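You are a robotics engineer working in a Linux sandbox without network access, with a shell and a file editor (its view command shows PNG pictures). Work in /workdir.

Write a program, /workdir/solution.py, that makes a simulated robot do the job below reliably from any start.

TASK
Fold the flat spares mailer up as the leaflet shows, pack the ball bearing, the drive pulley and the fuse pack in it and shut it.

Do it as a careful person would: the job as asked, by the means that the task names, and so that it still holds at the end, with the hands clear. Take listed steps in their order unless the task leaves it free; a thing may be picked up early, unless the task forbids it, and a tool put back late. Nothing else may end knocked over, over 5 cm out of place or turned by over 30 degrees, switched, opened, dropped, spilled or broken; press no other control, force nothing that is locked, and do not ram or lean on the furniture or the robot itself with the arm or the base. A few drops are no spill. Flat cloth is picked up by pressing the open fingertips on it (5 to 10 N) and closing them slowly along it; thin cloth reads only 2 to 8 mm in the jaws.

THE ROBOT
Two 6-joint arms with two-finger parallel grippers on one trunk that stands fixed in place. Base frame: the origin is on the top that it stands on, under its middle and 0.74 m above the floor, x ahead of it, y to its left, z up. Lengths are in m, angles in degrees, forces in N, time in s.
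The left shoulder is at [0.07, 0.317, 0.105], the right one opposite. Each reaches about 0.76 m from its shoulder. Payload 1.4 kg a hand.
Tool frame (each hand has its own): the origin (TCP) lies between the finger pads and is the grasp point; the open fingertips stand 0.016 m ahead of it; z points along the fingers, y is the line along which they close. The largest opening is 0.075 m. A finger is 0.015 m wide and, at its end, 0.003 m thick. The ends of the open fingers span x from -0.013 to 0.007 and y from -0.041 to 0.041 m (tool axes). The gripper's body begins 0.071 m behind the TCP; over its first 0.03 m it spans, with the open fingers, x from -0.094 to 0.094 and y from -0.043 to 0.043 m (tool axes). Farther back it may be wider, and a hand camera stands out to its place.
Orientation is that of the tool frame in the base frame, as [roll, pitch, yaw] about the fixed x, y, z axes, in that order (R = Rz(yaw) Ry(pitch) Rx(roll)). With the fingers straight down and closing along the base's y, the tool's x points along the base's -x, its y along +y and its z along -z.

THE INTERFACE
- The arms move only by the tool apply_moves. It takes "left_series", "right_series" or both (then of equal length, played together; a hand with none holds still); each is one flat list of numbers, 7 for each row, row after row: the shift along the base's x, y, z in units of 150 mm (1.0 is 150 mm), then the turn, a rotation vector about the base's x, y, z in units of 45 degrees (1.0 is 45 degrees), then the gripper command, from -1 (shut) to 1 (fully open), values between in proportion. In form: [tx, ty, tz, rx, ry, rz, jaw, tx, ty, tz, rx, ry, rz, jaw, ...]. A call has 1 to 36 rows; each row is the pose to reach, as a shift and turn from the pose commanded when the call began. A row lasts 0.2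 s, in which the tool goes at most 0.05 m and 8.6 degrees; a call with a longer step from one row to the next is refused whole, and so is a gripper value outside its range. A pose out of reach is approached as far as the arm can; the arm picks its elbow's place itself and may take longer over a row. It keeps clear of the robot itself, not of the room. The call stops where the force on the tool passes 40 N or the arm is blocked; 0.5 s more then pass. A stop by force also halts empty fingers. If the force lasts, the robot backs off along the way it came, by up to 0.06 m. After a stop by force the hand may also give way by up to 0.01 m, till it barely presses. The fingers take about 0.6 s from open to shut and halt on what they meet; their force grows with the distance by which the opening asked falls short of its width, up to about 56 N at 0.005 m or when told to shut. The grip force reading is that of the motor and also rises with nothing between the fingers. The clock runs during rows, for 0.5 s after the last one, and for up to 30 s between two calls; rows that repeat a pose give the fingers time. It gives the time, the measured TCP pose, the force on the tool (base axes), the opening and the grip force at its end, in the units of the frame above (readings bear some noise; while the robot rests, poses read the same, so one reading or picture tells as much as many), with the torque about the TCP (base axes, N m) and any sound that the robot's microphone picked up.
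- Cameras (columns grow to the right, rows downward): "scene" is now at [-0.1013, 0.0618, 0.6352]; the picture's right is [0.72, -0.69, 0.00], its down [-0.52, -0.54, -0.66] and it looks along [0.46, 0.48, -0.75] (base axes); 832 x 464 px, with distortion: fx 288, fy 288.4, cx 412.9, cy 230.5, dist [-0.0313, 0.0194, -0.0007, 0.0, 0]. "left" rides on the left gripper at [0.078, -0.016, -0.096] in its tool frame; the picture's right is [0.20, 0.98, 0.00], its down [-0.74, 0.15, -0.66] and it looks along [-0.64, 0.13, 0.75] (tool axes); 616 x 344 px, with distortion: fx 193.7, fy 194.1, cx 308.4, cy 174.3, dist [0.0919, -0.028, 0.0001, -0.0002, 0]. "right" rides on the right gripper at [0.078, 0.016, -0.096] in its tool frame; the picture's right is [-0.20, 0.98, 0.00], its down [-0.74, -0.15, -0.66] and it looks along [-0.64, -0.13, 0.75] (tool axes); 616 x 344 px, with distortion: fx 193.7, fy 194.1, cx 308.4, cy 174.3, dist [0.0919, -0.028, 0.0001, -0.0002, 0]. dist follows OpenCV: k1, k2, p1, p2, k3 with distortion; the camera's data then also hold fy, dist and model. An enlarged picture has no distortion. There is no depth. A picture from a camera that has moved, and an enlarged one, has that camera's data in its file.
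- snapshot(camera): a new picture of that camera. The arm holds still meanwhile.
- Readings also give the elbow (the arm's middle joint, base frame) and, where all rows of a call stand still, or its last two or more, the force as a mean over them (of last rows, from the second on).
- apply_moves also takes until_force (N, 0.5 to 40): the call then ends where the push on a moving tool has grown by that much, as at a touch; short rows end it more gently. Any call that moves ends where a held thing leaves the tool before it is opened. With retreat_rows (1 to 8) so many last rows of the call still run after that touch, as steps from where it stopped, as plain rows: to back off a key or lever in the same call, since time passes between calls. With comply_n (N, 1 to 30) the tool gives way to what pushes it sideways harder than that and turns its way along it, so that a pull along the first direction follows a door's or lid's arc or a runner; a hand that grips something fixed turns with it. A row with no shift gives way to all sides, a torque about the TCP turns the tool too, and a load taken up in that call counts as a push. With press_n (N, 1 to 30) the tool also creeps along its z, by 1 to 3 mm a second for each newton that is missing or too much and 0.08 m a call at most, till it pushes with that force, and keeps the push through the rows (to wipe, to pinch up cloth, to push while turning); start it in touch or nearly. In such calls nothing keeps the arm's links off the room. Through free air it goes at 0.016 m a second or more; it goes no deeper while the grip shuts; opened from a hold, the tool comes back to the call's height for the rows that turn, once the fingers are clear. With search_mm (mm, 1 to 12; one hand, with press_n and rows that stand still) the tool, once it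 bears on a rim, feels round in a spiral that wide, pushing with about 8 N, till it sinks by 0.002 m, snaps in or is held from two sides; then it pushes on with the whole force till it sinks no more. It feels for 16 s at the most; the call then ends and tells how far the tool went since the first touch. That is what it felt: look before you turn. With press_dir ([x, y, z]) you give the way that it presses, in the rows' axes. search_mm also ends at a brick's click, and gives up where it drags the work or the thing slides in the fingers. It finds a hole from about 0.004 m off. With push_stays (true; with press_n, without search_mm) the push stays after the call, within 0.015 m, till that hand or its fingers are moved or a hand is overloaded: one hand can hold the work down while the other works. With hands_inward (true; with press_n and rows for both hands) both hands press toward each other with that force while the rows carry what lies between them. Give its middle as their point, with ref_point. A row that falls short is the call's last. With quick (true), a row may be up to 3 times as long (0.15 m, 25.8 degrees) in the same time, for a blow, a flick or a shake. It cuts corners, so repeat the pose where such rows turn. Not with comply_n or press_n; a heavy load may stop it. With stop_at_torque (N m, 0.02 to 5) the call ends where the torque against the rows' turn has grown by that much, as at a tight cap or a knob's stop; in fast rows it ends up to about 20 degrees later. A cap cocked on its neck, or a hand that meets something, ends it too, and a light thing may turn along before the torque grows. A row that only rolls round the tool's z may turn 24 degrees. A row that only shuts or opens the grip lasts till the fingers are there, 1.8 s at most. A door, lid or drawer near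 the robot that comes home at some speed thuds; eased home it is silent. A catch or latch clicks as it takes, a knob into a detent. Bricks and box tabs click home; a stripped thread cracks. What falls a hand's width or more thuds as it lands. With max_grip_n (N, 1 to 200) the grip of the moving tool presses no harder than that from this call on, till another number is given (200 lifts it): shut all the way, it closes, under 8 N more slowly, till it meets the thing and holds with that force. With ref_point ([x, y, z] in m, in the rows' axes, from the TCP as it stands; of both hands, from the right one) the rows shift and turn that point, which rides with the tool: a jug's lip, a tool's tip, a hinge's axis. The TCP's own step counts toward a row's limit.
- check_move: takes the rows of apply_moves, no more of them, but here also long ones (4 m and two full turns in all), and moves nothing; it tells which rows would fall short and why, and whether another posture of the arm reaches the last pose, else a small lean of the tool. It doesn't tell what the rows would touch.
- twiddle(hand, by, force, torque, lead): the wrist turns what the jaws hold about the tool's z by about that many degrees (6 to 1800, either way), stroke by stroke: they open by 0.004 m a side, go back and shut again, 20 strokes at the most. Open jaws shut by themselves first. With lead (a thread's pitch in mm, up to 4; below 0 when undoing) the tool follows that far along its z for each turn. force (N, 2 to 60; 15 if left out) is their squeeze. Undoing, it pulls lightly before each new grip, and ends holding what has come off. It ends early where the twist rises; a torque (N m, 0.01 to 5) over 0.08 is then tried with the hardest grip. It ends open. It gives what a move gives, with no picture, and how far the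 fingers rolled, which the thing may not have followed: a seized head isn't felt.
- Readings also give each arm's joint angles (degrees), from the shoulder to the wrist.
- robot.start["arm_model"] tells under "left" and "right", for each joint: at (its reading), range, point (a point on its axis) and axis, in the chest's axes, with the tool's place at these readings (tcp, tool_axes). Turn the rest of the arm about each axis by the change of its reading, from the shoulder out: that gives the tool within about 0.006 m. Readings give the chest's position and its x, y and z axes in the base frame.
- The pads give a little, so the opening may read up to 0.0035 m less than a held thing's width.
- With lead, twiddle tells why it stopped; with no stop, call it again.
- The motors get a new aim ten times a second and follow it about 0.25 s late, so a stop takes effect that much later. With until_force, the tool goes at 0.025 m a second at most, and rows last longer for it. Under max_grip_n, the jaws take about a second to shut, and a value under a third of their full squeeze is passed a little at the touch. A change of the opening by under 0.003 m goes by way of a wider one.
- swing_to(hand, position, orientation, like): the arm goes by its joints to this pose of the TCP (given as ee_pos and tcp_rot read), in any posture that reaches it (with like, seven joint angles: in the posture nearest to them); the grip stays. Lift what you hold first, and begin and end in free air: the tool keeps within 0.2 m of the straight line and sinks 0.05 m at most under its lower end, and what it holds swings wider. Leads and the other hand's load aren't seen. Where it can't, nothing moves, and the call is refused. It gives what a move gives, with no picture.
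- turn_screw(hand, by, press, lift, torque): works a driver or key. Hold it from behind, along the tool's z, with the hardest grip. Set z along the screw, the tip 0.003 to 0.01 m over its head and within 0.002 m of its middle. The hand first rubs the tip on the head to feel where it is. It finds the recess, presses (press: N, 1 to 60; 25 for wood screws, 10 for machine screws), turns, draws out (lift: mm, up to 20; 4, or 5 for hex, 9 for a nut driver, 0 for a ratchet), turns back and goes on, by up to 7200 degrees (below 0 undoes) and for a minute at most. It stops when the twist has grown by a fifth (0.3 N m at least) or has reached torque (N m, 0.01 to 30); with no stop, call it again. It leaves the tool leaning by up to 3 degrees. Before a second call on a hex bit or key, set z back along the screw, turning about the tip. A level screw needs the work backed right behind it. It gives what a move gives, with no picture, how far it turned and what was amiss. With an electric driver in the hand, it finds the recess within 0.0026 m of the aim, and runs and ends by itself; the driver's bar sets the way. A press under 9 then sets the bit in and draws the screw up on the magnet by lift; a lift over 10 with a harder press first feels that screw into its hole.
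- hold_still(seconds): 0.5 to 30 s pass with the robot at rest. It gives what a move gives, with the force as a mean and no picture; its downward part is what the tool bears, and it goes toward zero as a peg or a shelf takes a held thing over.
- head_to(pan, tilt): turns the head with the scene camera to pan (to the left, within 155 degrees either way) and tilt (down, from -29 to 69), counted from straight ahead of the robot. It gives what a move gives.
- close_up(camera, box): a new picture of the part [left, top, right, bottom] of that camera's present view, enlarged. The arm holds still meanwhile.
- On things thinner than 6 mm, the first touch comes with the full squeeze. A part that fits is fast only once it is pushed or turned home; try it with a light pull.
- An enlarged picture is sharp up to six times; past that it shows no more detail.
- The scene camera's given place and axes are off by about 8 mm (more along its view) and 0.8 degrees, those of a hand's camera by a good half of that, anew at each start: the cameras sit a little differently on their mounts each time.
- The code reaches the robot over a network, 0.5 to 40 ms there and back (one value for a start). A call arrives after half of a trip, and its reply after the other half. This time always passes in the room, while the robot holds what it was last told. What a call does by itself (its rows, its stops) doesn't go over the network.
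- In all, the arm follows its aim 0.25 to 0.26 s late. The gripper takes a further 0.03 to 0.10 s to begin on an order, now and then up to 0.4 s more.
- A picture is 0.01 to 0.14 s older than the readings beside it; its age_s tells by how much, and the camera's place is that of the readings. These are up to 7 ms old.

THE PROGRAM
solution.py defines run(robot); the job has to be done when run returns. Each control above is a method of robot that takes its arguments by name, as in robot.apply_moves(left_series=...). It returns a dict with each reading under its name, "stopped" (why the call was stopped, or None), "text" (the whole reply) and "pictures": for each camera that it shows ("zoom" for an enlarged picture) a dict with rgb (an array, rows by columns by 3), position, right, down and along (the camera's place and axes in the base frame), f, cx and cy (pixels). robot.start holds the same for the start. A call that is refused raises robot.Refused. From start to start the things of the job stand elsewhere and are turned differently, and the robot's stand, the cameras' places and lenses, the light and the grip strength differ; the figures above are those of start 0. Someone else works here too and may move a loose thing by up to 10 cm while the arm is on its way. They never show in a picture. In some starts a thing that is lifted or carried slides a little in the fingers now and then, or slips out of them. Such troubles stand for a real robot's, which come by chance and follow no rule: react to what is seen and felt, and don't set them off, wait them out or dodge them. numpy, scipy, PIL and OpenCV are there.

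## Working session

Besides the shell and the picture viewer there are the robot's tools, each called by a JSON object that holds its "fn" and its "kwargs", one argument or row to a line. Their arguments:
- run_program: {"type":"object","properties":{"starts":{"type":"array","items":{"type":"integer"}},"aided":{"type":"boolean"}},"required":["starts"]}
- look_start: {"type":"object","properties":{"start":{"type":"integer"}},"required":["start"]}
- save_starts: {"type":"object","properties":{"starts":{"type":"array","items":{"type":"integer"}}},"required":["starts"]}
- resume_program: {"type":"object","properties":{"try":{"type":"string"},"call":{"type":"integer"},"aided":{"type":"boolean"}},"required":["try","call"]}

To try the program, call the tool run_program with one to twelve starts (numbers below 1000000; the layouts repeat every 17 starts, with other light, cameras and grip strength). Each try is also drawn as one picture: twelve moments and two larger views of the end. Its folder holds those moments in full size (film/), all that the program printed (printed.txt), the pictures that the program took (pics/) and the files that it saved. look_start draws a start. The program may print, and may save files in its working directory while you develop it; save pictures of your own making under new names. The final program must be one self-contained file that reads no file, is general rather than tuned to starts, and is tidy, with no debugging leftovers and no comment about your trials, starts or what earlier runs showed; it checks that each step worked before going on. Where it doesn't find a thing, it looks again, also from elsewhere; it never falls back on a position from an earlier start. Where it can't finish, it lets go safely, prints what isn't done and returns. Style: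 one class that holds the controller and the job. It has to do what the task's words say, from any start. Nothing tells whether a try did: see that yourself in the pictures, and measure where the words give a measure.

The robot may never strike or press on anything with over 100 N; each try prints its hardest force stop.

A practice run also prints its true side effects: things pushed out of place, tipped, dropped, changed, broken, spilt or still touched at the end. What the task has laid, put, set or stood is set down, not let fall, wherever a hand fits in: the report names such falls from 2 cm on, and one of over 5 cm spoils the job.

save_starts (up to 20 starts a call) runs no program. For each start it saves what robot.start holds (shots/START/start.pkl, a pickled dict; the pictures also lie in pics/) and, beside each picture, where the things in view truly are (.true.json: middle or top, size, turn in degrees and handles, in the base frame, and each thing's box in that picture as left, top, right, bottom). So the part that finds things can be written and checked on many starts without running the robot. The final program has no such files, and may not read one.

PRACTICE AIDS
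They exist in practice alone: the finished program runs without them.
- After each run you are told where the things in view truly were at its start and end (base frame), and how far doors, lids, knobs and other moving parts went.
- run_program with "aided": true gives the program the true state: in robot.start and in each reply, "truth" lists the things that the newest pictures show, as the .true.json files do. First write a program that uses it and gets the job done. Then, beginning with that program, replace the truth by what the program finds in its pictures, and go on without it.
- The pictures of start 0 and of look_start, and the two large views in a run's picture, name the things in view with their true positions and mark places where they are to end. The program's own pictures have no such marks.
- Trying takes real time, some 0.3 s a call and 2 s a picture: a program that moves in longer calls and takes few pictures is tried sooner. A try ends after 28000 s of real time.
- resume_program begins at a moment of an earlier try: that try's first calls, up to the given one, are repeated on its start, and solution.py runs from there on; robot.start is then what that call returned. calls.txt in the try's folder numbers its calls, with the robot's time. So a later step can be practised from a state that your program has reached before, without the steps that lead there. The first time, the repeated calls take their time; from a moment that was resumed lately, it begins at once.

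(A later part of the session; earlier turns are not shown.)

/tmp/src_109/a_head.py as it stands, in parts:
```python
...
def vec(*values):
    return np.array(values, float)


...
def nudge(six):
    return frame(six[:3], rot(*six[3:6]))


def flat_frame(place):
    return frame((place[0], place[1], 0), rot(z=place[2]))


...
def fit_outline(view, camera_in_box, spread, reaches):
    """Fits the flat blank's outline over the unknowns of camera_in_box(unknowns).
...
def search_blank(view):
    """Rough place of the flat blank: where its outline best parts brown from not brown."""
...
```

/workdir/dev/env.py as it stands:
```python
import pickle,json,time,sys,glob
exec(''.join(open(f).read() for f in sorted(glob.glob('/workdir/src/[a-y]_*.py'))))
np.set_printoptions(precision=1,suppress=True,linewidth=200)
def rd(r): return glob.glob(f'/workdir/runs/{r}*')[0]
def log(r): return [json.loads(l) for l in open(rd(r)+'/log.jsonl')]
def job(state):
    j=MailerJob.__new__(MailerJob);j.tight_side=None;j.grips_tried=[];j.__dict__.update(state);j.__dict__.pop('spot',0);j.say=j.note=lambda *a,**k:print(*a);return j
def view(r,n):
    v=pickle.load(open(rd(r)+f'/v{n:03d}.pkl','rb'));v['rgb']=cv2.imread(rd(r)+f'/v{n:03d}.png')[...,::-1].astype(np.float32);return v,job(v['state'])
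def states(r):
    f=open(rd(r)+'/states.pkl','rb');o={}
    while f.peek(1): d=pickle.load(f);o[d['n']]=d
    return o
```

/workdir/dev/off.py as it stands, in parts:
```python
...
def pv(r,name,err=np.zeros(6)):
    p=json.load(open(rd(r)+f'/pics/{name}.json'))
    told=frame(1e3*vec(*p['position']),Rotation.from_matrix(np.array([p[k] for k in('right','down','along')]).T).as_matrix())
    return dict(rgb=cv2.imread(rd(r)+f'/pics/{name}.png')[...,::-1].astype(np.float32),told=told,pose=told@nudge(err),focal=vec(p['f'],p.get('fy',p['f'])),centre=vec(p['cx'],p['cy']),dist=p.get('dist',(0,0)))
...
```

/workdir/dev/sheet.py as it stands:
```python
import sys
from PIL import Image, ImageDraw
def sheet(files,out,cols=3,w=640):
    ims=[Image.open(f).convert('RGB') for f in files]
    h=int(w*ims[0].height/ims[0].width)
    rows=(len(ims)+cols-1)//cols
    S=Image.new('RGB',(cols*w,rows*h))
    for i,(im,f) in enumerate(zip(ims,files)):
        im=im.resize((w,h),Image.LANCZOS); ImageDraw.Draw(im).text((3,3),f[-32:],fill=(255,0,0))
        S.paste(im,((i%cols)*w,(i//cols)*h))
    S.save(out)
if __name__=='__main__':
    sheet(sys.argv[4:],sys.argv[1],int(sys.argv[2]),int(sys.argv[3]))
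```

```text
truly, at the end (base frame, m): flat spares mailer middle [0.278, 0.01, 0.002], turned -90.0 degrees; flat spares mailer inside top [0.279, 0.01, 0.003], turned -90.0 degrees; flat spares mailer left side middle [0.277, 0.102, 0.026], turned to 89.8 degrees (shut 90.0, open 0.0); flat spares mailer left lid wing middle [0.282, 0.097, 0.028], turned to 90.8 degrees (shut 90.0, open 0.0); flat spares mailer right side middle [0.278, -0.081, 0.026], turned to 89.8 degrees (shut 90.0, open 0.0); flat spares mailer right lid wing middle [0.283, -0.076, 0.028], turned to 90.8 degrees (shut 90.0, open 0.0); flat spares mailer left front ear middle [0.211, 0.072, 0.026], turned to 89.6 degrees (shut 90.0, open 0.0); flat spares mailer left back ear middle [0.343, 0.075, 0.026], turned to 89.4 degrees (shut 90.0, open 0.0); flat spares mailer right front ear middle [0.212, -0.053, 0.026], turned to 89.6 degrees (shut 90.0, open 0.0); flat spares mailer right back ear middle [0.344, -0.054, 0.026], turned to 89.4 degrees (shut 90.0, open 0.0); flat spares mailer lid middle [0.285, 0.01, 0.046], turned to 95.4 degrees (shut 90.0, open 0.0); flat spares mailer wall top middle [0.212, 0.01, 0.049], turned to 92.9 degrees (shut 90.0, open 0.0); flat spares mailer lid flap middle [0.22, 0.01, 0.023], turned to 84.3 degrees (shut 90.0, open 0.0); flat spares mailer inner wall middle [0.215, 0.01, 0.026], turned to 86.2 degrees (shut 90.0, open 0.0); flat spares mailer front wall middle [0.208, 0.01, 0.026], turned to 89.4 degrees (shut 90.0, open 0.0); flat spares mailer back wall middle [0.348, 0.011, 0.026], turned to 87.6 degrees (shut 90.0, open 0.0)
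truly, parts that move: flat spares mailer left side turns from 90 (shut) to 0 (open) degrees: 0 at the start, 0 to 154.4 on the way, 89.8 at the end; flat spares mailer left front ear turns from 90 (shut) to 0 (open) degrees: -0 at the start, -57.2 to 159.4 on the way, 89.6 at the end; flat spares mailer left back ear turns from 90 (shut) to 0 (open) degrees: 0 at the start, -57.2 to 154.5 on the way, 89.4 at the end; flat spares mailer front wall turns from 90 (shut) to 0 (open) degrees: -0 at the start, -0.5 to 90.7 on the way, 89.4 at the end; flat spares mailer wall top turns from 90 (shut) to 0 (open) degrees: -0 at the start, -0 to 95 on the way, 92.9 at the end; flat spares mailer inner wall turns from 90 (shut) to 0 (open) degrees: 0 at the start, 0 to 136.5 on the way, 86.2 at the end; flat spares mailer back wall turns from 90 (shut) to 0 (open) degrees: -0 at the start, -0.9 to 87.6 on the way, 87.6 at the end; flat spares mailer left lid wing turns from 90 (shut) to 0 (open) degrees: 0 at the start, -0.1 to 153.4 on the way, 90.8 at the end
A step was cut short: stopped in row 2 (right hand): the held thing left the tool; the commanded pose is now the measured one
The mailer is folded, packed and shut.

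start 1117: the program ran to its end; ended at 1301 s after 3171 calls; force stops 0; side effects: none; picture: runs/109_start1117/film.png
truly, at the start (base frame, m): flat spares mailer middle [0.16, 0.082, 0.002], turned -65.0 degrees; ball bearing middle [0.043, -0.106, 0.009], turned -71.0 degrees; flat spares mailer inside top [0.162, 0.083, 0.003], turned -65.0 degrees; drive pulley middle [0.002, 0.481, 0.009], turned -38.0 degrees; fuse pack middle [0.145, -0.188, 0.009], turned -38.0 degrees; flat spares mailer lid flap middle [0.399, 0.196, 0.002], turned to 0.0 degrees (shut 90.0, open 0.0); leaflet middle [0.454, -0.246, 0.133], turned -88.0 degrees; flat spares mailer left lid wing middle [0.281, 0.256, 0.002], turned to 0.0 degrees (shut 90.0, open 0.0); flat spares mailer lid middle [0.324, 0.16, 0.002], turned to -0.0 degrees (shut 90.0, open 0.0); flat spares mailer left back ear middle [0.194, 0.226, 0.002], turned to 0.0 degrees (shut 90.0, open 0.0); flat spares mailer right lid wing middle [0.371, 0.066, 0.002], turned to 0.0 degrees (shut 90.0, open 0.0); flat spares mailer back wall middle [0.244, 0.122, 0.002], turned to -0.0 degrees (shut 90.0, open 0.0); parts carton middle [0.487, 0.53, 0.032], turned -90.0 degrees; parts bin middle [0.475, 0.53, 0.038], turned -92.0 degrees; flat spares mailer right side middle [0.21, -0.022, 0.002], turned to 0.0 degrees (shut 90.0, open 0.0); flat spares mailer right back ear middle [0.293, 0.018, 0.002], turned to 0.0 degrees (shut 90.0, open 0.0)
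truly, at the end (base frame, m): flat spares mailer middle [0.217, 0.032, 0.002], turned -81.0 degrees; ball bearing middle [0.092, 0.387, 0.009], turned 87.0 degrees; flat spares mailer inside top [0.219, 0.032, 0.003], turned -81.0 degrees; drive pulley middle [0.002, 0.481, 0.009], turned -38.0 degrees; fuse pack middle [0.145, -0.188, 0.009], turned -38.0 degrees; flat spares mailer left lid wing middle [0.359, 0.143, 0.077], turned to 90.2 degrees (shut 90.0, open 0.0); flat spares mailer left side middle [0.203, 0.122, 0.026], turned to 89.3 degrees (shut 90.0, open 0.0); flat spares mailer left back ear middle [0.271, 0.106, 0.026], turned to 92.3 degrees (shut 90.0, open 0.0); leaflet middle [0.469, -0.24, 0.133], turned -91.0 degrees; flat spares mailer left front ear middle [0.142, 0.083, 0.026], turned to 89.6 degrees (shut 90.0, open 0.0); flat spares mailer right side middle [0.232, -0.058, 0.026], turned to 90.6 degrees (shut 90.0, open 0.0); flat spares mailer lid middle [0.38, 0.058, 0.06], turned to -1.3 degrees (shut 90.0, open 0.0); flat spares mailer back wall middle [0.306, 0.046, 0.014], turned to 32.2 degrees (shut 90.0, open 0.0); flat spares mailer lid flap middle [0.429, 0.066, 0.112], turned to 73.9 degrees (shut 90.0, open 0.0); flat spares mailer wall top middle [0.152, 0.021, 0.049], turned to 91.3 degrees (shut 90.0, open 0.0); flat spares mailer inner wall middle [0.156, 0.022, 0.026], turned to 87.8 degrees (shut 90.0, open 0.0)
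truly, parts that move: flat spares mailer lid flap turns from 90 (shut) to 0 (open) degrees: 0 at the start, -1.6 to 126 on the way, 73.9 at the end; flat spares mailer left lid wing turns from 90 (shut) to 0 (open) degrees: 0 at the start, 0 to 151.9 on the way, 90.2 at the end; flat spares mailer lid turns from 90 (shut) to 0 (open) degrees: -0 at the start, -1.4 to 12 on the way, -1.3 at the end; flat spares mailer left back ear turns from 90 (shut) to 0 (open) degrees: 0 at the start, -59.6 to 156.8 on the way, 92.3 at the end; flat spares mailer right lid wing turns from 90 (shut) to 0 (open) degrees: 0 at the start, 0 to 150.9 on the way, 89.7 at the end; flat spares mailer back wall turns from 90 (shut) to 0 (open) degrees: -0 at the start, -0.8 to 84.6 on the way, 32.2 at the end; flat spares mailer right side turns from 90 (shut) to 0 (open) degrees: 0 at the start, 0 to 157.7 on the way, 90.6 at the end; flat spares mailer right back ear turns from 90 (shut) to 0 (open) degrees: 0 at the start, -68 to 156.2 on the way, 92 at the end
A step was cut short: a hand fell short of its path
A step was cut short: a hand fell short of its path
A step was cut short: the ball bearing has moved
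A step was cut short: the ball bearing is out of reach
A step was cut short: the ball bearing is out of reach
A step was cut short: the ball bearing is out of reach
A step was cut short: the ball bearing is out of reach
A step was cut short: the ball bearing is out of reach
A step was cut short: the ball bearing is out of reach
A step was cut short: the ball bearing is out of reach
A step was cut short: the ball bearing is out of reach
Stopped: the ball bearing would not go into the mailer. Not done: packing the parts, shutting the lid.
```

```bash
cd /workdir; cat src/c_blank.py; tail -30 runs/109_start1109/calls.txt | tr '\n' ';'; ls runs/109_start1109/pics | tail -12; cat dev/off.py
```

```text
    # ------------------------------------------------------------ the flat blank

    def at(self, x, y, z):
        """A point of the box frame in the base frame."""
        return apply(flat_frame(self.place), (x, y, z))

    def in_box(self, point):
        return apply(np.linalg.inv(flat_frame(self.place)), point)

    def toward(self, x, y, z):
        return rot(z=self.place[2]) @ vec(x, y, z)

    def hold(self, hand, turn=0.0, lean=0.0, toward=90.0, tilt=0.0):
        """Tool axes against the box: headings count from the lid's side round to the other hand's.

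        `tilt` then swings the fingers toward the lid.
        """
        side = SIDE[hand]
        return rot(z=self.place[2]) @ rot(x=tilt) @ rot(z=90) @ pointing(side * turn, lean, side * toward)

    def arms_offset(self):
        """How far the place where the head sees the hands at work lies from where their motors tell."""
        spot = vec(*WORK_SPOT[:2], 20)
        return np.mean([spot - forward(hand, self.solve(hand, spot, pointing(0, 20, 90 * SIDE[hand])))[:3, 3]
                        for hand in HANDS], 0) * (1, 1, 0)

    def spot(self, step):
        """Where the mailer is to lie for a step."""
        if self.tight_side == 'left':
            x, y, yaw = TIGHT_SPOTS[' '.join(OTHER.get(word, word) for word in step.split())]
            return self.arms_offset() + (x, -y, -180 - yaw)
        return self.arms_offset() + (TIGHT_SPOTS[step] if self.tight_side else WORK_SPOT)

    def drag_blank(self):
        """Slides and turns the blank under the fingertips to the work spot."""
        goal, margin = self.spot('blank'), 15
        for tries in range(20):
            if not self.locate_blank():
                raise Failed('the blank is not to be seen')
            middle = apply(flat_frame(self.place), BLANK_MIDDLE)
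            shift = apply(flat_frame(goal), BLANK_MIDDLE) - middle
            turn = wrap(goal[2] - self.place[2])
            self.say('drag', shift, turn)  # DEV
            if max(norm(shift) / 3, abs(turn)) < (2 if self.tight_side and tries < 6 else 4):
                return
            turn /= np.ceil(abs(turn) / 72 + 1e-6)
            for share in (1, 0.5, 0) if norm(shift) < 90 else (0,):
                tracks = self.drag_tracks(middle, shift, share * turn, margin)
                if len(tracks) == 2:
                    break
            if not self.attempt(self.drag_along, tracks):
                margin = min(margin + 10, 55)
        raise Failed('the blank would not come to the work spot')

    def drag_tracks(self, middle, shift, turn, margin):
        """For each hand that can follow it, the track of a spot on its side of the blank."""
        on_card = distance_from(~footprint(apply(flat_frame(self.place), OUTLINE)))

        def tracks_round(centre, span):
            tracks = {}
            for hand in HANDS:
                spot = centre + rot(z=-turn / 2) @ vec(0, -span * SIDE[hand], 0)
                track = [middle + share * shift + rot(z=share * turn) @ (spot - middle)
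                         for share in np.linspace(0, 1, 7)]
                reach = norm((track - ARM_BASE[hand])[:, :2])
                if (on_map(on_card, spot) < 14 or on_map(self.inland, track) < 20
                        or reach.min() < 135 + margin or reach.max() > 480
                        or hand == self.tight_side and np.max(track, 0)[0] > WORK_SPOT[0] - 15):
                    continue
                for twist in (20, -15, 55):
                    axes = pointing(twist * SIDE[hand], 15, 75 * SIDE[hand])
                    if (min(foot_room(hand, frame(p, axes)) for p in track) > margin
                            and self.room(hand, [dict(to=p, axes=axes) for p in track]) > 8):
                        tracks[hand] = track, axes
                        break
            return tracks

        grips = sorted(((self.at(x, y, CARD), span, abs(x)) for x in (-40, 0, 40) for y in range(-55, 200, 15)
                        for span in (100, 80)), key=lambda grip: abs(grip[0][0] - 270) - 3 * grip[1] + grip[2])
        tracks = max((tracks_round(*grip[:2]) for grip in grips), key=len)
        if not tracks and not turn:
            raise Failed('the blank is out of reach')
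        return tracks

    def drag_along(self, tracks):
        expected = self.place
        for height in (55, 110):
            self.move(**{hand: dict(to=track[0] + (0, 0, height), axes=axes, swing=True)
                         for hand, (track, axes) in tracks.items()})
            if all([self.sight_blank(hand) for hand in tracks]):
                break
            if self.locate_blank() and norm(wrap(self.place - expected)) > 15:
                raise Failed('the blank has moved')
        paths = {}
        for hand, (track, _) in tracks.items():
            pulls = [2.8 * unit(b - a) + (0, 0, -5) for a, b in zip(track, track[1:])]
            paths[hand] = [dict(to=track[0] + (0, 0, 12), jaw=0, swing=True), dict(to=track[0], speed=25),
                           dict(force=(0, 0, -5), rows=2), dict(force=pulls[0])]
            paths[hand] += [dict(to=p, force=pull) for p, pull in zip(track[1:], pulls)] + [dict(rows=2)]
        self.move(**paths)
        for _ in range(3):
            behind = {hand: (track[-1] - self.tip(hand)) * (1, 1, 0) for hand, (track, _) in tracks.items()}
            if max(map(norm, behind.values())) < 4:
                break
            self.move(**{hand: dict(to=self.target(hand)[:3, 3] + gap.clip(-15, 15)) for hand, gap in behind.items()})
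        self.move(**{hand: dict(to=self.tip(hand), force=(0, 0, -3)) for hand in tracks})

    def calibrate(self):
        """Learns both arms' errors by looking at the blank from poses like those of the work."""
        self.sightings = {hand: [] for hand in HANDS}
        for number, (x, y, z, *hold) in enumerate(CALIBRATION_POSES):
            try:
                self.move(**{hand: dict(to=self.at(SIDE[hand] * x, y, z), axes=self.hold(hand, *hold), jaw=0, swing=True)
                             for hand in HANDS})
            except Failed:
                self.rest()
                continue
            self.settle(*HANDS, within=9)
            for hand in HANDS:
                if not number:
                    self.sight_fingers(hand)
                self.sight_blank(hand, limit=15)
        if min([self.fit_arm(hand, limit=15) for hand in HANDS]) < 5:
            raise Failed('the hand cameras do not make out the blank')
        self.rest()

96 111.5 s apply_moves;97 112.5 s apply_moves;98 115.8 s apply_moves;99 118.6 s apply_moves;100 118.6 s snapshot;101 119.4 s close_up;102 123.1 s apply_moves;103 123.1 s snapshot;104 123.7 s snapshot;105 131.2 s apply_moves;106 132.0 s apply_moves;107 132.7 s apply_moves;108 133.4 s apply_moves;109 134.6 s apply_moves;110 137.5 s apply_moves;111 141.1 s apply_moves;112 141.1 s snapshot;113 142.0 s close_up;114 145.2 s apply_moves;115 145.2 s snapshot;116 145.9 s snapshot;117 150.8 s apply_moves;118 151.5 s apply_moves;119 152.4 s apply_moves;120 155.4 s apply_moves;121 158.5 s apply_moves;122 158.6 s snapshot;123 159.4 s close_up;124 161.4 s apply_moves;125 163.2 s apply_moves;130_scene.json
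130_scene.png
131_zoom.json
131_zoom.png
133_left.json
133_left.png
134_right.json
134_right.png
141_scene.json
141_scene.png
142_zoom.json
142_zoom.png
# offline views from a plain run's pics
exec(open('/workdir/dev/env.py').read())
def pv(r,name,err=np.zeros(6)):
    p=json.load(open(rd(r)+f'/pics/{name}.json'))
    told=frame(1e3*vec(*p['position']),Rotation.from_matrix(np.array([p[k] for k in('right','down','along')]).T).as_matrix())
    return dict(rgb=cv2.imread(rd(r)+f'/pics/{name}.png')[...,::-1].astype(np.float32),told=told,pose=told@nudge(err),focal=vec(p['f'],p.get('fy',p['f'])),centre=vec(p['cx'],p['cy']),dist=p.get('dist',(0,0)))
def blank(r,scene,zoom):
    rough=search_blank(pv(r,scene));view=pv(r,zoom)
    x,_,m=fit_outline(view,lambda x:np.linalg.inv(flat_frame(rough+x[6:]))@view['told']@nudge(x),vec(6,6,10,.6,.6,.6,30,30,6),(24,16,10,6,4,3))
    return x[:6],rough+x[6:]
```

```bash
cd /workdir; P=runs/109_start1109/pics; python3 dev/sheet.py /tmp/s.png 2 700 $P/130_scene.png $P/131_zoom.png $P/141_scene.png $P/142_zoom.png; grep -n -A42 "^def search_blank" src/a_head.py; grep -n -A45 "^def fit_outline" src/a_head.py
```

```text
307:def search_blank(view):
308-    """Rough place of the flat blank: where its outline best parts brown from not brown."""
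309-    plan = plan_view(view, MAP_GRID, CARD)
310-    seen = plan.sum(-1) > 0
311-    brown = np.log((plan[..., :2].min(-1) + 20) / (plan[..., 2] + 20))
312-    brown = np.where(seen, brown - np.percentile(brown[seen], 25), 0.1).clip(0, 0.35).astype(np.float32)
313-    best = (-np.inf, None)
314-    for yaw in range(-180, 180, 4):
315-        corners = ((OUTLINE - BLANK_MIDDLE) @ rot(z=yaw).T)[:, :2] / MAP_STEP + 70
316-        shape = cv2.fillPoly(np.zeros((141, 141), np.float32), [np.round(corners).astype(np.int32)], 1)
317-        score = cv2.filter2D(brown, -1, 1.03 * shape - cv2.GaussianBlur(shape, (0, 0), 3),
318-                             borderType=cv2.BORDER_REPLICATE)
319-        if score.max() > best[0]:
320-            middle = MAP_GRID.reshape(-1, 2)[score.argmax()]
321-            best = (score.max(), vec(*(middle - (rot(z=yaw) @ BLANK_MIDDLE)[:2]), yaw))
322-    return best[1]
323-
324-
325-def find_fingertips(view, mount, opening):
326-    """Tool points and pixels of the two fingertips' corners in a hand camera's picture."""
327-    light = cv2.GaussianBlur(view['rgb'].max(-1), (0, 0), 0.7)
328-    found = []
329-    for side in (-1, 1):
330-        corner = vec(5, side * (opening / 2 + 1), 0)
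331-        tip, root = project(view, [corner, corner + (-6, 6 * side, -42)], mount)
332-        way, length = unit(tip - root), norm(tip - root)
333-        across = way[::-1] * (-1, 1)
334-        u, v = np.meshgrid(np.linspace(-0.5, 0.5, 201) * length, np.linspace(0, 1.5, 301) * length)
335-        pixels = root + u[..., None] * across + v[..., None] * way
336-        patch = sample(light, pixels)
337-        dark, bright = np.percentile(patch[:60], 15), np.median(patch[200:])
338-        _, labels = cv2.connectedComponents((patch < (dark + bright) / 2).astype(np.uint8))
339-        if bright < 1.6 * dark or not labels[0].any():
340-            continue
341-        rows, columns = np.nonzero(labels == np.bincount(labels[0])[1:].argmax() + 1)
342-        end = rows > rows.max() - 8
343-        if 100 < rows.max() < 295 and np.ptp(columns[end]) < 30:
344-            found.append((corner, pixels[rows.max(), int(round(columns[end].mean()))]))
345-    return found
346-
347-
266:def fit_outline(view, camera_in_box, spread, reaches):
267-    """Fits the flat blank's outline over the unknowns of camera_in_box(unknowns).
268-
269-    Gives the unknowns, their covariance and the number of outline points that match.
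270-    """
271-    points, directions = map(np.vstack, zip(*[along_polygon(cut, 4) for cut in [OUTLINE, *CUTOUTS]]))
272-    brown = cv2.GaussianBlur(view['rgb'][..., 0] - view['rgb'][..., 2], (0, 0), 0.8)
273-    grey = view['rgb'].mean(-1)
274-    x = np.zeros(len(spread))
275-    for reach in reaches:
276-        pixels, normals = edge_normals(view, points, directions, camera_in_box(x))
277-        edges, drops = steepest_drop(brown, pixels, normals, reach)
278-        good = (drops > 12) & in_picture(view, pixels)
279-        good &= sample(grey, edges + 5 * normals) > 0.5 * sample(grey, edges - 4 * normals)
280-        spacing = norm(project(view, points + directions, camera_in_box(x)) - pixels)
281-        normals *= np.sqrt(spacing.clip(0, 1))[:, None]
282-
283-        def misfit(x):
284-            gaps = (project(view, points[good], camera_in_box(x)) - edges[good]) * normals[good]
285-            return np.append(gaps.sum(1), 0.3 * x / spread)
286-
287-        fit = least_squares(misfit, x, loss='cauchy', f_scale=reach / 6, x_scale=spread, max_nfev=15)
288-        x = fit.x
289-    covariance = np.linalg.inv(3 * fit.jac.T @ fit.jac + np.diag(spread ** -2.0))
290-    return x, covariance, int((abs(fit.fun[:-len(x)]) < 0.8).sum())
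291-
292-
293-MAP_STEP = 4.0
294-MAP_GRID = np.stack(np.meshgrid(np.arange(-200, 760, MAP_STEP), np.arange(-860, 860, MAP_STEP)), -1)
295-
296-
297-def to_map(points):
298-    return np.round((np.asarray(points)[..., :2] - MAP_GRID[0, 0]) / MAP_STEP).astype(np.int32)
299-
300-
301-def plan_view(view, grid, height):
302-    """The picture laid onto a level grid of points, black where it doesn't reach."""
303-    pixels = project(view, np.dstack([grid, np.full(grid.shape[:2], height)])).astype(np.float32)
304-    return cv2.remap(view['rgb'], pixels.clip(-9, 9999), None, cv2.INTER_LINEAR)
305-
306-
307-def search_blank(view):
308-    """Rough place of the flat blank: where its outline best parts brown from not brown."""
309-    plan = plan_view(view, MAP_GRID, CARD)
310-    seen = plan.sum(-1) > 0
311-    brown = np.log((plan[..., :2].min(-1) + 20) / (plan[..., 2] + 20))
```

View /tmp/s.png

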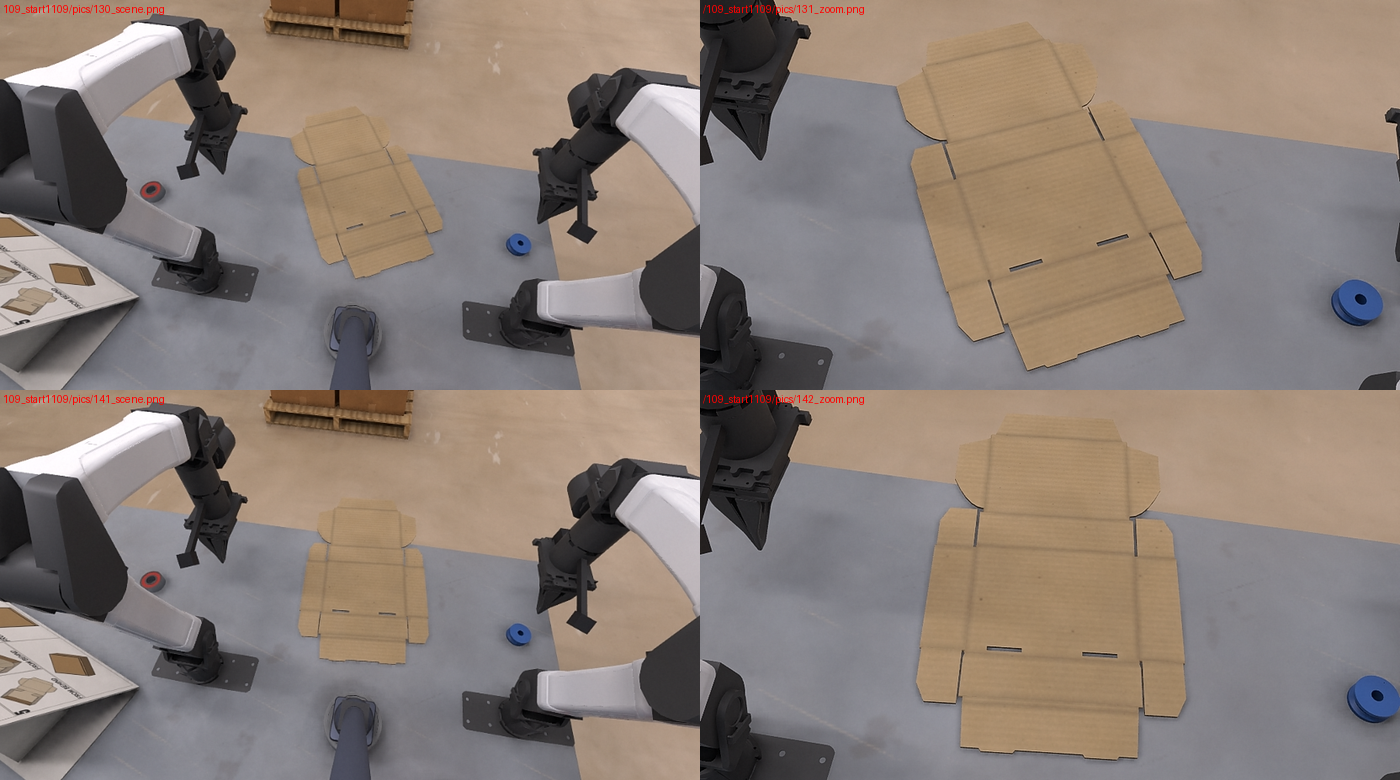

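```bash
cd /workdir; cat > /tmp/t.py <<'EOF'
exec(open('/workdir/dev/off.py').read())
r='109_start1109'
for a,b in (('130_scene','131_zoom'),('141_scene','142_zoom')):
    rough=search_blank(pv(r,a));view=pv(r,b)
    for g in (rough,vec(280,5,-84)):
        x,_,m=fit_outline(view,lambda x:np.linalg.inv(flat_frame(g+x[6:]))@view['told']@nudge(x),vec(6,6,10,.6,.6,.6,30,30,6),(24,16,10,6,4,3))
        print(g,x,m)
EOF
python3 /tmp/t.py; grep -n "search_blank\|locate_blank" src/*.py; nproc
```

```text
[292.8  35.  -64. ] [ -0.8  -0.4  -0.7  -0.6   2.3  -0.3  -2.4 -29.6   1.4] 293
[280.   5. -84.] [-0.2  1.   2.  -0.3  2.6 -0.2 13.1 -3.8 21. ] 280
[291.3  42.  -84. ] [ -0.6  -2.6  -9.2  -1.4   1.3  -0.4 -16.2 -21.    0.5] 286
[280.   5. -84.] [ -0.7  -1.9 -11.1  -1.1   0.5  -0.3   0.3 -19.6   0.4] 45
src/a_head.py:307:def search_blank(view):
src/b_ctrl.py:321:    def locate_blank(self):
src/b_ctrl.py:324:        rough = search_blank(self.overview)
src/c_bench.py:51:                    self.locate_blank()
src/c_blank.py:38:            if not self.locate_blank():
src/c_blank.py:92:            if self.locate_blank() and norm(wrap(self.place - expected)) > 15:
2
```

```bash
cd /workdir; tail -75 runs/109_start1105/calls.txt | awk '{printf "%s:%s:%s ",$1,$2,substr($4,1,5)}'; echo; P=runs/109_start1105/pics; ls $P/*zoom.png | tail -8; python3 dev/sheet.py /tmp/s.png 3 560 $(ls $P/*zoom.png | tail -9); cat src/a_track.py
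```

```text
594:1339.4:apply 595:1340.3:apply 596:1341.3:apply 597:1342.7:apply 598:1343.7:apply 599:1344.8:apply 600:1345.9:apply 601:1346.8:apply 602:1355.4:hold_ 603:1358.5:apply 604:1361.3:apply 605:1366.1:apply 606:1370.1:apply 607:1370.2:close 608:1385.1:apply 609:1386.1:apply 610:1390.5:apply 611:1391.4:apply 612:1392.4:apply 613:1393.3:apply 614:1394.3:apply 615:1395.4:apply 616:1396.6:apply 617:1397.5:apply 618:1399.7:apply 619:1402.0:apply 620:1403.1:apply 621:1404.5:apply 622:1406.0:apply 623:1407.7:apply 624:1408.8:apply 625:1409.7:apply 626:1410.7:apply 627:1411.6:apply 628:1412.8:apply 629:1413.7:apply 630:1414.7:apply 631:1423.2:hold_ 632:1426.3:apply 633:1429.0:apply 634:1433.8:apply 635:1437.8:apply 636:1437.9:close 637:1452.5:apply 638:1453.4:apply 639:1458.0:apply 640:1459.0:apply 641:1459.9:apply 642:1460.9:apply 643:1461.8:apply 644:1463.0:apply 645:1464.1:apply 646:1465.0:apply 647:1467.2:apply 648:1469.6:apply 649:1471.3:apply 650:1476.3:apply 651:1480.7:apply 652:1480.8:close 653:1490.2:close 654:1526.5:apply 655:1527.5:apply 656:1528.5:apply 657:1529.4:apply 658:1530.9:apply 659:1531.7:apply 660:1540.2:hold_ 661:1542.0:apply 662:1544.7:apply 663:1546.3:apply 664:1552.5:apply 665:1552.5:close 666:1558.8:close 667:1590.5:apply 668:1592.3:apply 
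runs/109_start1105/pics/633_zoom.png
runs/109_start1105/pics/634_zoom.png
runs/109_start1105/pics/662_zoom.png
runs/109_start1105/pics/692_zoom.png
runs/109_start1105/pics/709_zoom.png
runs/109_start1105/pics/710_zoom.png
runs/109_start1105/pics/722_zoom.png
runs/109_start1105/pics/723_zoom.png
def panel_edges(name):
    """Points and directions along a panel's cut edges, in the flat blank."""
    points, directions = along_polygon(np.array([(x, y, CARD / 2) for x, y in PANELS[name]]), 4)
    cut = np.ones(len(points), bool)
    for child, (parent, x, y, outward) in CREASES.items():
        if name in (child, parent):
            cut &= abs((points - (x, y, 0)) @ rot(z=outward)[:, 0]) > 0.8
    if name == 'base':
        return points, directions, cut, np.zeros(len(points), bool)
    _, x, y, outward = CREASES[name]
    return points, directions, cut, abs((points - (x, y, 0)) @ rot(z=outward)[:, 0]) < 0.8


EDGES = {name: panel_edges(name) for name in PANELS}
HULLS = {name: ConvexHull(corners).equations for name, corners in PANELS.items()}


def mailer_edges(angles, eye, hide=True):
    """The mailer's edges as seen from `eye`, in the box frame: points, directions and which are in sight."""
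    poses = {name: folding(name, angles) for name in PANELS}
    eyes = {name: (eye - pose[:3, 3]) @ pose[:3, :3] for name, pose in poses.items()}
    parts = []
    for name, (points, directions, cut, crease) in EDGES.items():
        outward, angle = directions @ rot(z=90), angles.get(name, 0)
        shows_cut = ((eyes[name] - points) * outward).sum(1, keepdims=True) > 0
        face = np.where(shows_cut | crease[:, None], 0, vec(0, 0, np.sign(eyes[name][2]) * CARD / 2))
        shows_crease = (name in MIDDLE_PANELS and angle > 30
                        and min(unit(eyes[panel])[2] for panel in (name, CREASES[name][0])) < -0.3)
        parts.append((apply(poses[name], points + face), directions @ poses[name][:3, :3].T,
                      cut | crease & shows_crease, np.full(len(points), name)))
    points, directions, seen, owners = map(np.concatenate, zip(*parts))
    for name, pose in poses.items() if hide else ():
        local = (points - pose[:3, 3]) @ pose[:3, :3]
        depth = (CARD / 2 - local[:, 2]) * np.sign(eyes[name][2])
        crossing = local + (eyes[name] - local) * (depth / (abs(depth) + abs(eyes[name][2])))[:, None]
        inside = (crossing[:, :2] @ HULLS[name][:, :2].T + HULLS[name][:, 2]).max(1) < 0
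        seen &= ~(inside & (depth > 0.3) & (owners != name))
    return points, directions, seen


def edge_maps(view):
    """How clearly the picture shows an edge, from 0 to 1, for eight headings of its normal."""
    light = np.log(cv2.GaussianBlur(view['rgb'], (0, 0), 1) + 25)
    light = np.dstack([light.mean(-1), 1.5 * (light[..., 0] - light[..., 2])])
    down, right = np.gradient(light, axis=(0, 1))
    power = np.array([cv2.GaussianBlur(((right * np.cos(a) + down * np.sin(a)) ** 2).sum(-1), (0, 0), 1.3)
                      for a in np.arange(8) * np.pi / 8])
    return (power / (power + max(10 * np.median(power), 3e-4))).astype(np.float32), power


def normal_bins(normals):
    return np.round(np.arctan2(normals[:, 1], normals[:, 0]) * 8 / np.pi).astype(int) % 8


def fit_mailer(view, place, angles, ranges, slide=36):
    """Fits the part-folded mailer's place and creases to a picture.

    The creases in `ranges` are searched between their bounds, the others are only trimmed. Gives
    the weight of the evidence, the share of the edges that the picture bears out, the place and the angles.
    """
    sharp, power = edge_maps(view)
    ridges = sharp * power / (maximum_filter(power, (1, 7, 7)) + 1e-9)
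    size = vec(*sharp.shape[:0:-1]) - 1

    def edges_in_view(place, angles):
        camera = np.linalg.inv(flat_frame(place)) @ view['pose']
        points, directions, seen = mailer_edges(angles, camera[:3, 3])
        pixels, normals = edge_normals(view, points, directions, camera)
        weights = seen * in_picture(view, pixels) * norm(project(view, points + directions, camera) - pixels)
        return points, pixels, normals, weights

    def support(pixels, normals, weights):
        columns, rows = np.moveaxis(np.round(pixels.clip(0, size)).astype(int), -1, 0)
        return (soft[normal_bins(normals), rows, columns] - 0.2) @ weights

    def best_place(place, angles, slide, step):
        points, _, normals, weights = edges_in_view(place, angles)
        used, steps = weights > 0, np.arange(-slide, slide + 0.1, step)
        shifts = np.array([(x, y, 0) for x in steps for y in steps])
        scores = np.array([support(project(view, apply(flat_frame(place + (0, 0, turn)), points[used])
                                           + shifts[:, None]), normals[used], weights[used]) for turn in steps / 2.5])
        turn, shift = np.unravel_index(scores.argmax(), scores.shape)
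        return place + shifts[shift] + (0, 0, steps[turn] / 2.5)

    angles = {**angles, **{name: np.clip(angles[name], *bounds) for name, bounds in ranges.items()}}
    for reach, step in ((slide, 4), (6, 1.5)):
        soft = gaussian_filter(ridges, (0, 0.6 * step, 0.6 * step))
        place = best_place(place, angles, reach, step)
        for name, (low, high) in ranges.items():
            angles[name] = max(np.arange(low, high + 0.1, 2.5),
                               key=lambda angle: support(*edges_in_view(place, {**angles, name: angle})[1:]))

    first = x = np.append(place, list(angles.values()))
    spread = np.append((20, 20, 10), [4 + np.ptp(ranges.get(name, 0)) / 5 for name in angles])
    for reach in (6, 4, 3):
        _, pixels, normals, weights = edges_in_view(x[:3], dict(zip(angles, x[3:])))
        offsets = np.arange(-reach, reach + 0.1, 0.25)
        line = pixels[:, None] + offsets[:, None] * normals[:, None]
        where = [normal_bins(normals)[:, None] + 0 * offsets, line[..., 1], line[..., 0]]
        peaks = map_coordinates(power, where, order=1).argmax(1)
        clear = map_coordinates(sharp, where, order=1).max(1)
        good = (weights > 0) & (clear > 0.35) & (abs(offsets[peaks]) < reach)
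        edges = pixels + offsets[peaks, None] * normals
        eye = apply(np.linalg.inv(flat_frame(x)), view['pose'][:3, 3])

        def misfit(x):
            points = apply(flat_frame(x), mailer_edges(dict(zip(angles, x[3:])), eye, hide=False)[0])
            gaps = ((project(view, points) - edges) * normals).sum(1) * np.sqrt(weights) * clear
            return np.append(gaps[good], 2 * (x - first) / spread)

        x = least_squares(misfit, x, loss='soft_l1', x_scale=spread, max_nfev=4).x
    evidence = weights @ (clear * np.exp(-offsets[peaks] ** 2 / 8) - 0.45)
    return evidence, weights @ (clear > 0.4) / (weights.sum() + 1e-6), x[:3], dict(zip(angles, x[3:]))
```

View /tmp/s.png

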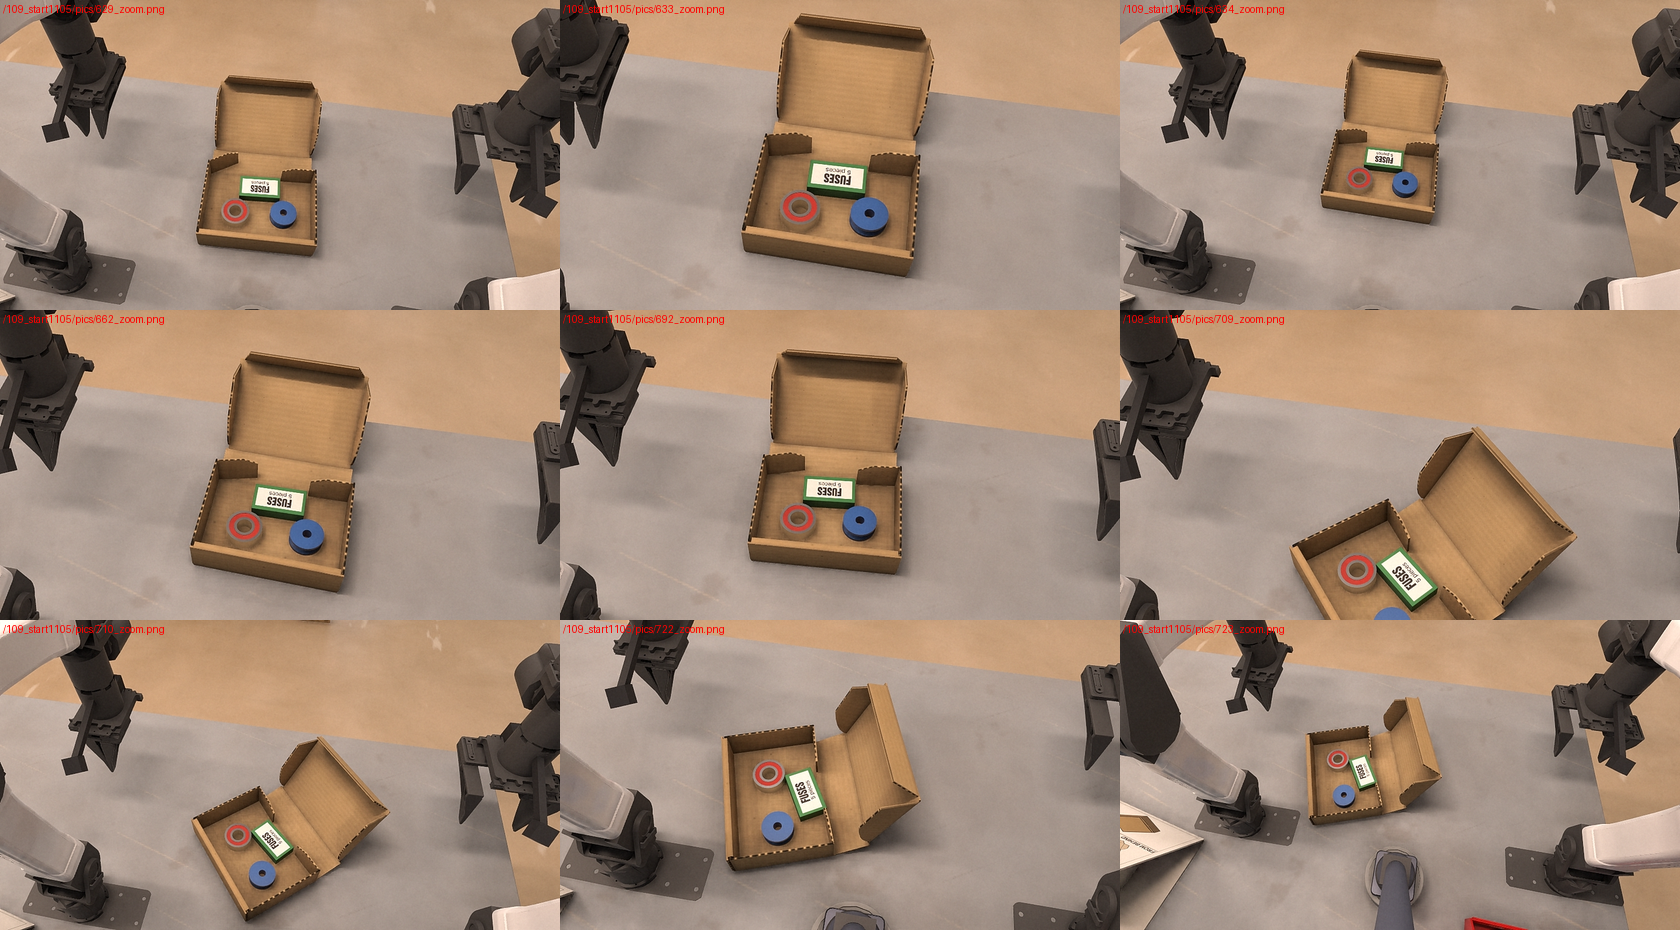

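```bash
cd /workdir; sed -n 440,594p runs/109_start1105/calls.txt | awk '{printf "%s:%s ",$1,substr($4,1,2)}'; echo; P=runs/109_start1105/pics; ls $P/*.png | tail -52 | xargs -n1 basename | tr '\n' ' '; python3 dev/sheet.py /tmp/s.png 4 420 $(ls $P/*zoom.png | tail -28 | head -20)
```

```text
440:ap 441:ap 442:ap 443:sw 444:ap 445:sw 446:cl 447:cl 448:ch 449:ch 450:ap 451:ap 452:ap 453:ap 454:sn 455:ap 456:ap 457:ap 458:ap 459:cl 460:cl 461:ch 462:ch 463:ap 464:ap 465:sn 466:ap 467:ap 468:sn 469:ap 470:ap 471:ap 472:ap 473:ch 474:ch 475:ap 476:ap 477:ap 478:ap 479:ap 480:sn 481:ap 482:ap 483:ap 484:cl 485:cl 486:ch 487:ch 488:ap 489:ap 490:ap 491:sn 492:ap 493:ap 494:ap 495:sn 496:ap 497:ap 498:ap 499:ap 500:ch 501:ch 502:ap 503:ap 504:ap 505:ap 506:sn 507:ap 508:ap 509:ap 510:cl 511:cl 512:ch 513:ch 514:ap 515:ap 516:sn 517:ap 518:ap 519:ap 520:ap 521:sn 522:ap 523:ap 524:ap 525:ap 526:ch 527:ch 528:ap 529:ap 530:ap 531:ap 532:sn 533:ap 534:ap 535:ap 536:cl 537:cl 538:ap 539:ap 540:ap 541:ap 542:ap 543:ap 544:ap 545:ap 546:ap 547:ap 548:ap 549:ap 550:ap 551:ap 552:ap 553:ap 554:ap 555:ap 556:ap 557:ap 558:ap 559:ap 560:ap 561:ap 562:ho 563:ap 564:ap 565:ap 566:sw 567:ap 568:sw 569:cl 570:cl 571:ap 572:ap 573:ap 574:cl 575:cl 576:ap 577:ap 578:ap 579:cl 580:cl 581:ap 582:ap 583:ap 584:ap 585:ap 586:ap 587:ap 588:ap 589:ap 590:ap 591:ap 592:ap 593:ap 594:ap 
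275_zoom.png 293_zoom.png 305_zoom.png 316_zoom.png 328_zoom.png 340_zoom.png 353_zoom.png 376_zoom.png 383_zoom.png 413_zoom.png 421_zoom.png 428_zoom.png 438_zoom.png 448_zoom.png 455_left.png 457_left.png 469_zoom.png 470_zoom.png 476_left.png 480_left.png 496_zoom.png 497_zoom.png 504_left.png 509_zoom.png 510_zoom.png 515_left.png 518_left.png 530_left.png 535_zoom.png 536_zoom.png 542_right.png 546_right.png 557_right.png 561_zoom.png 562_zoom.png 567_left.png 572_left.png 584_left.png 588_zoom.png 589_zoom.png 622_zoom.png 623_zoom.png 628_zoom.png 629_zoom.png 633_zoom.png 634_zoom.png 662_zoom.png 692_zoom.png 709_zoom.png 710_zoom.png 722_zoom.png 723_zoom.png 
```

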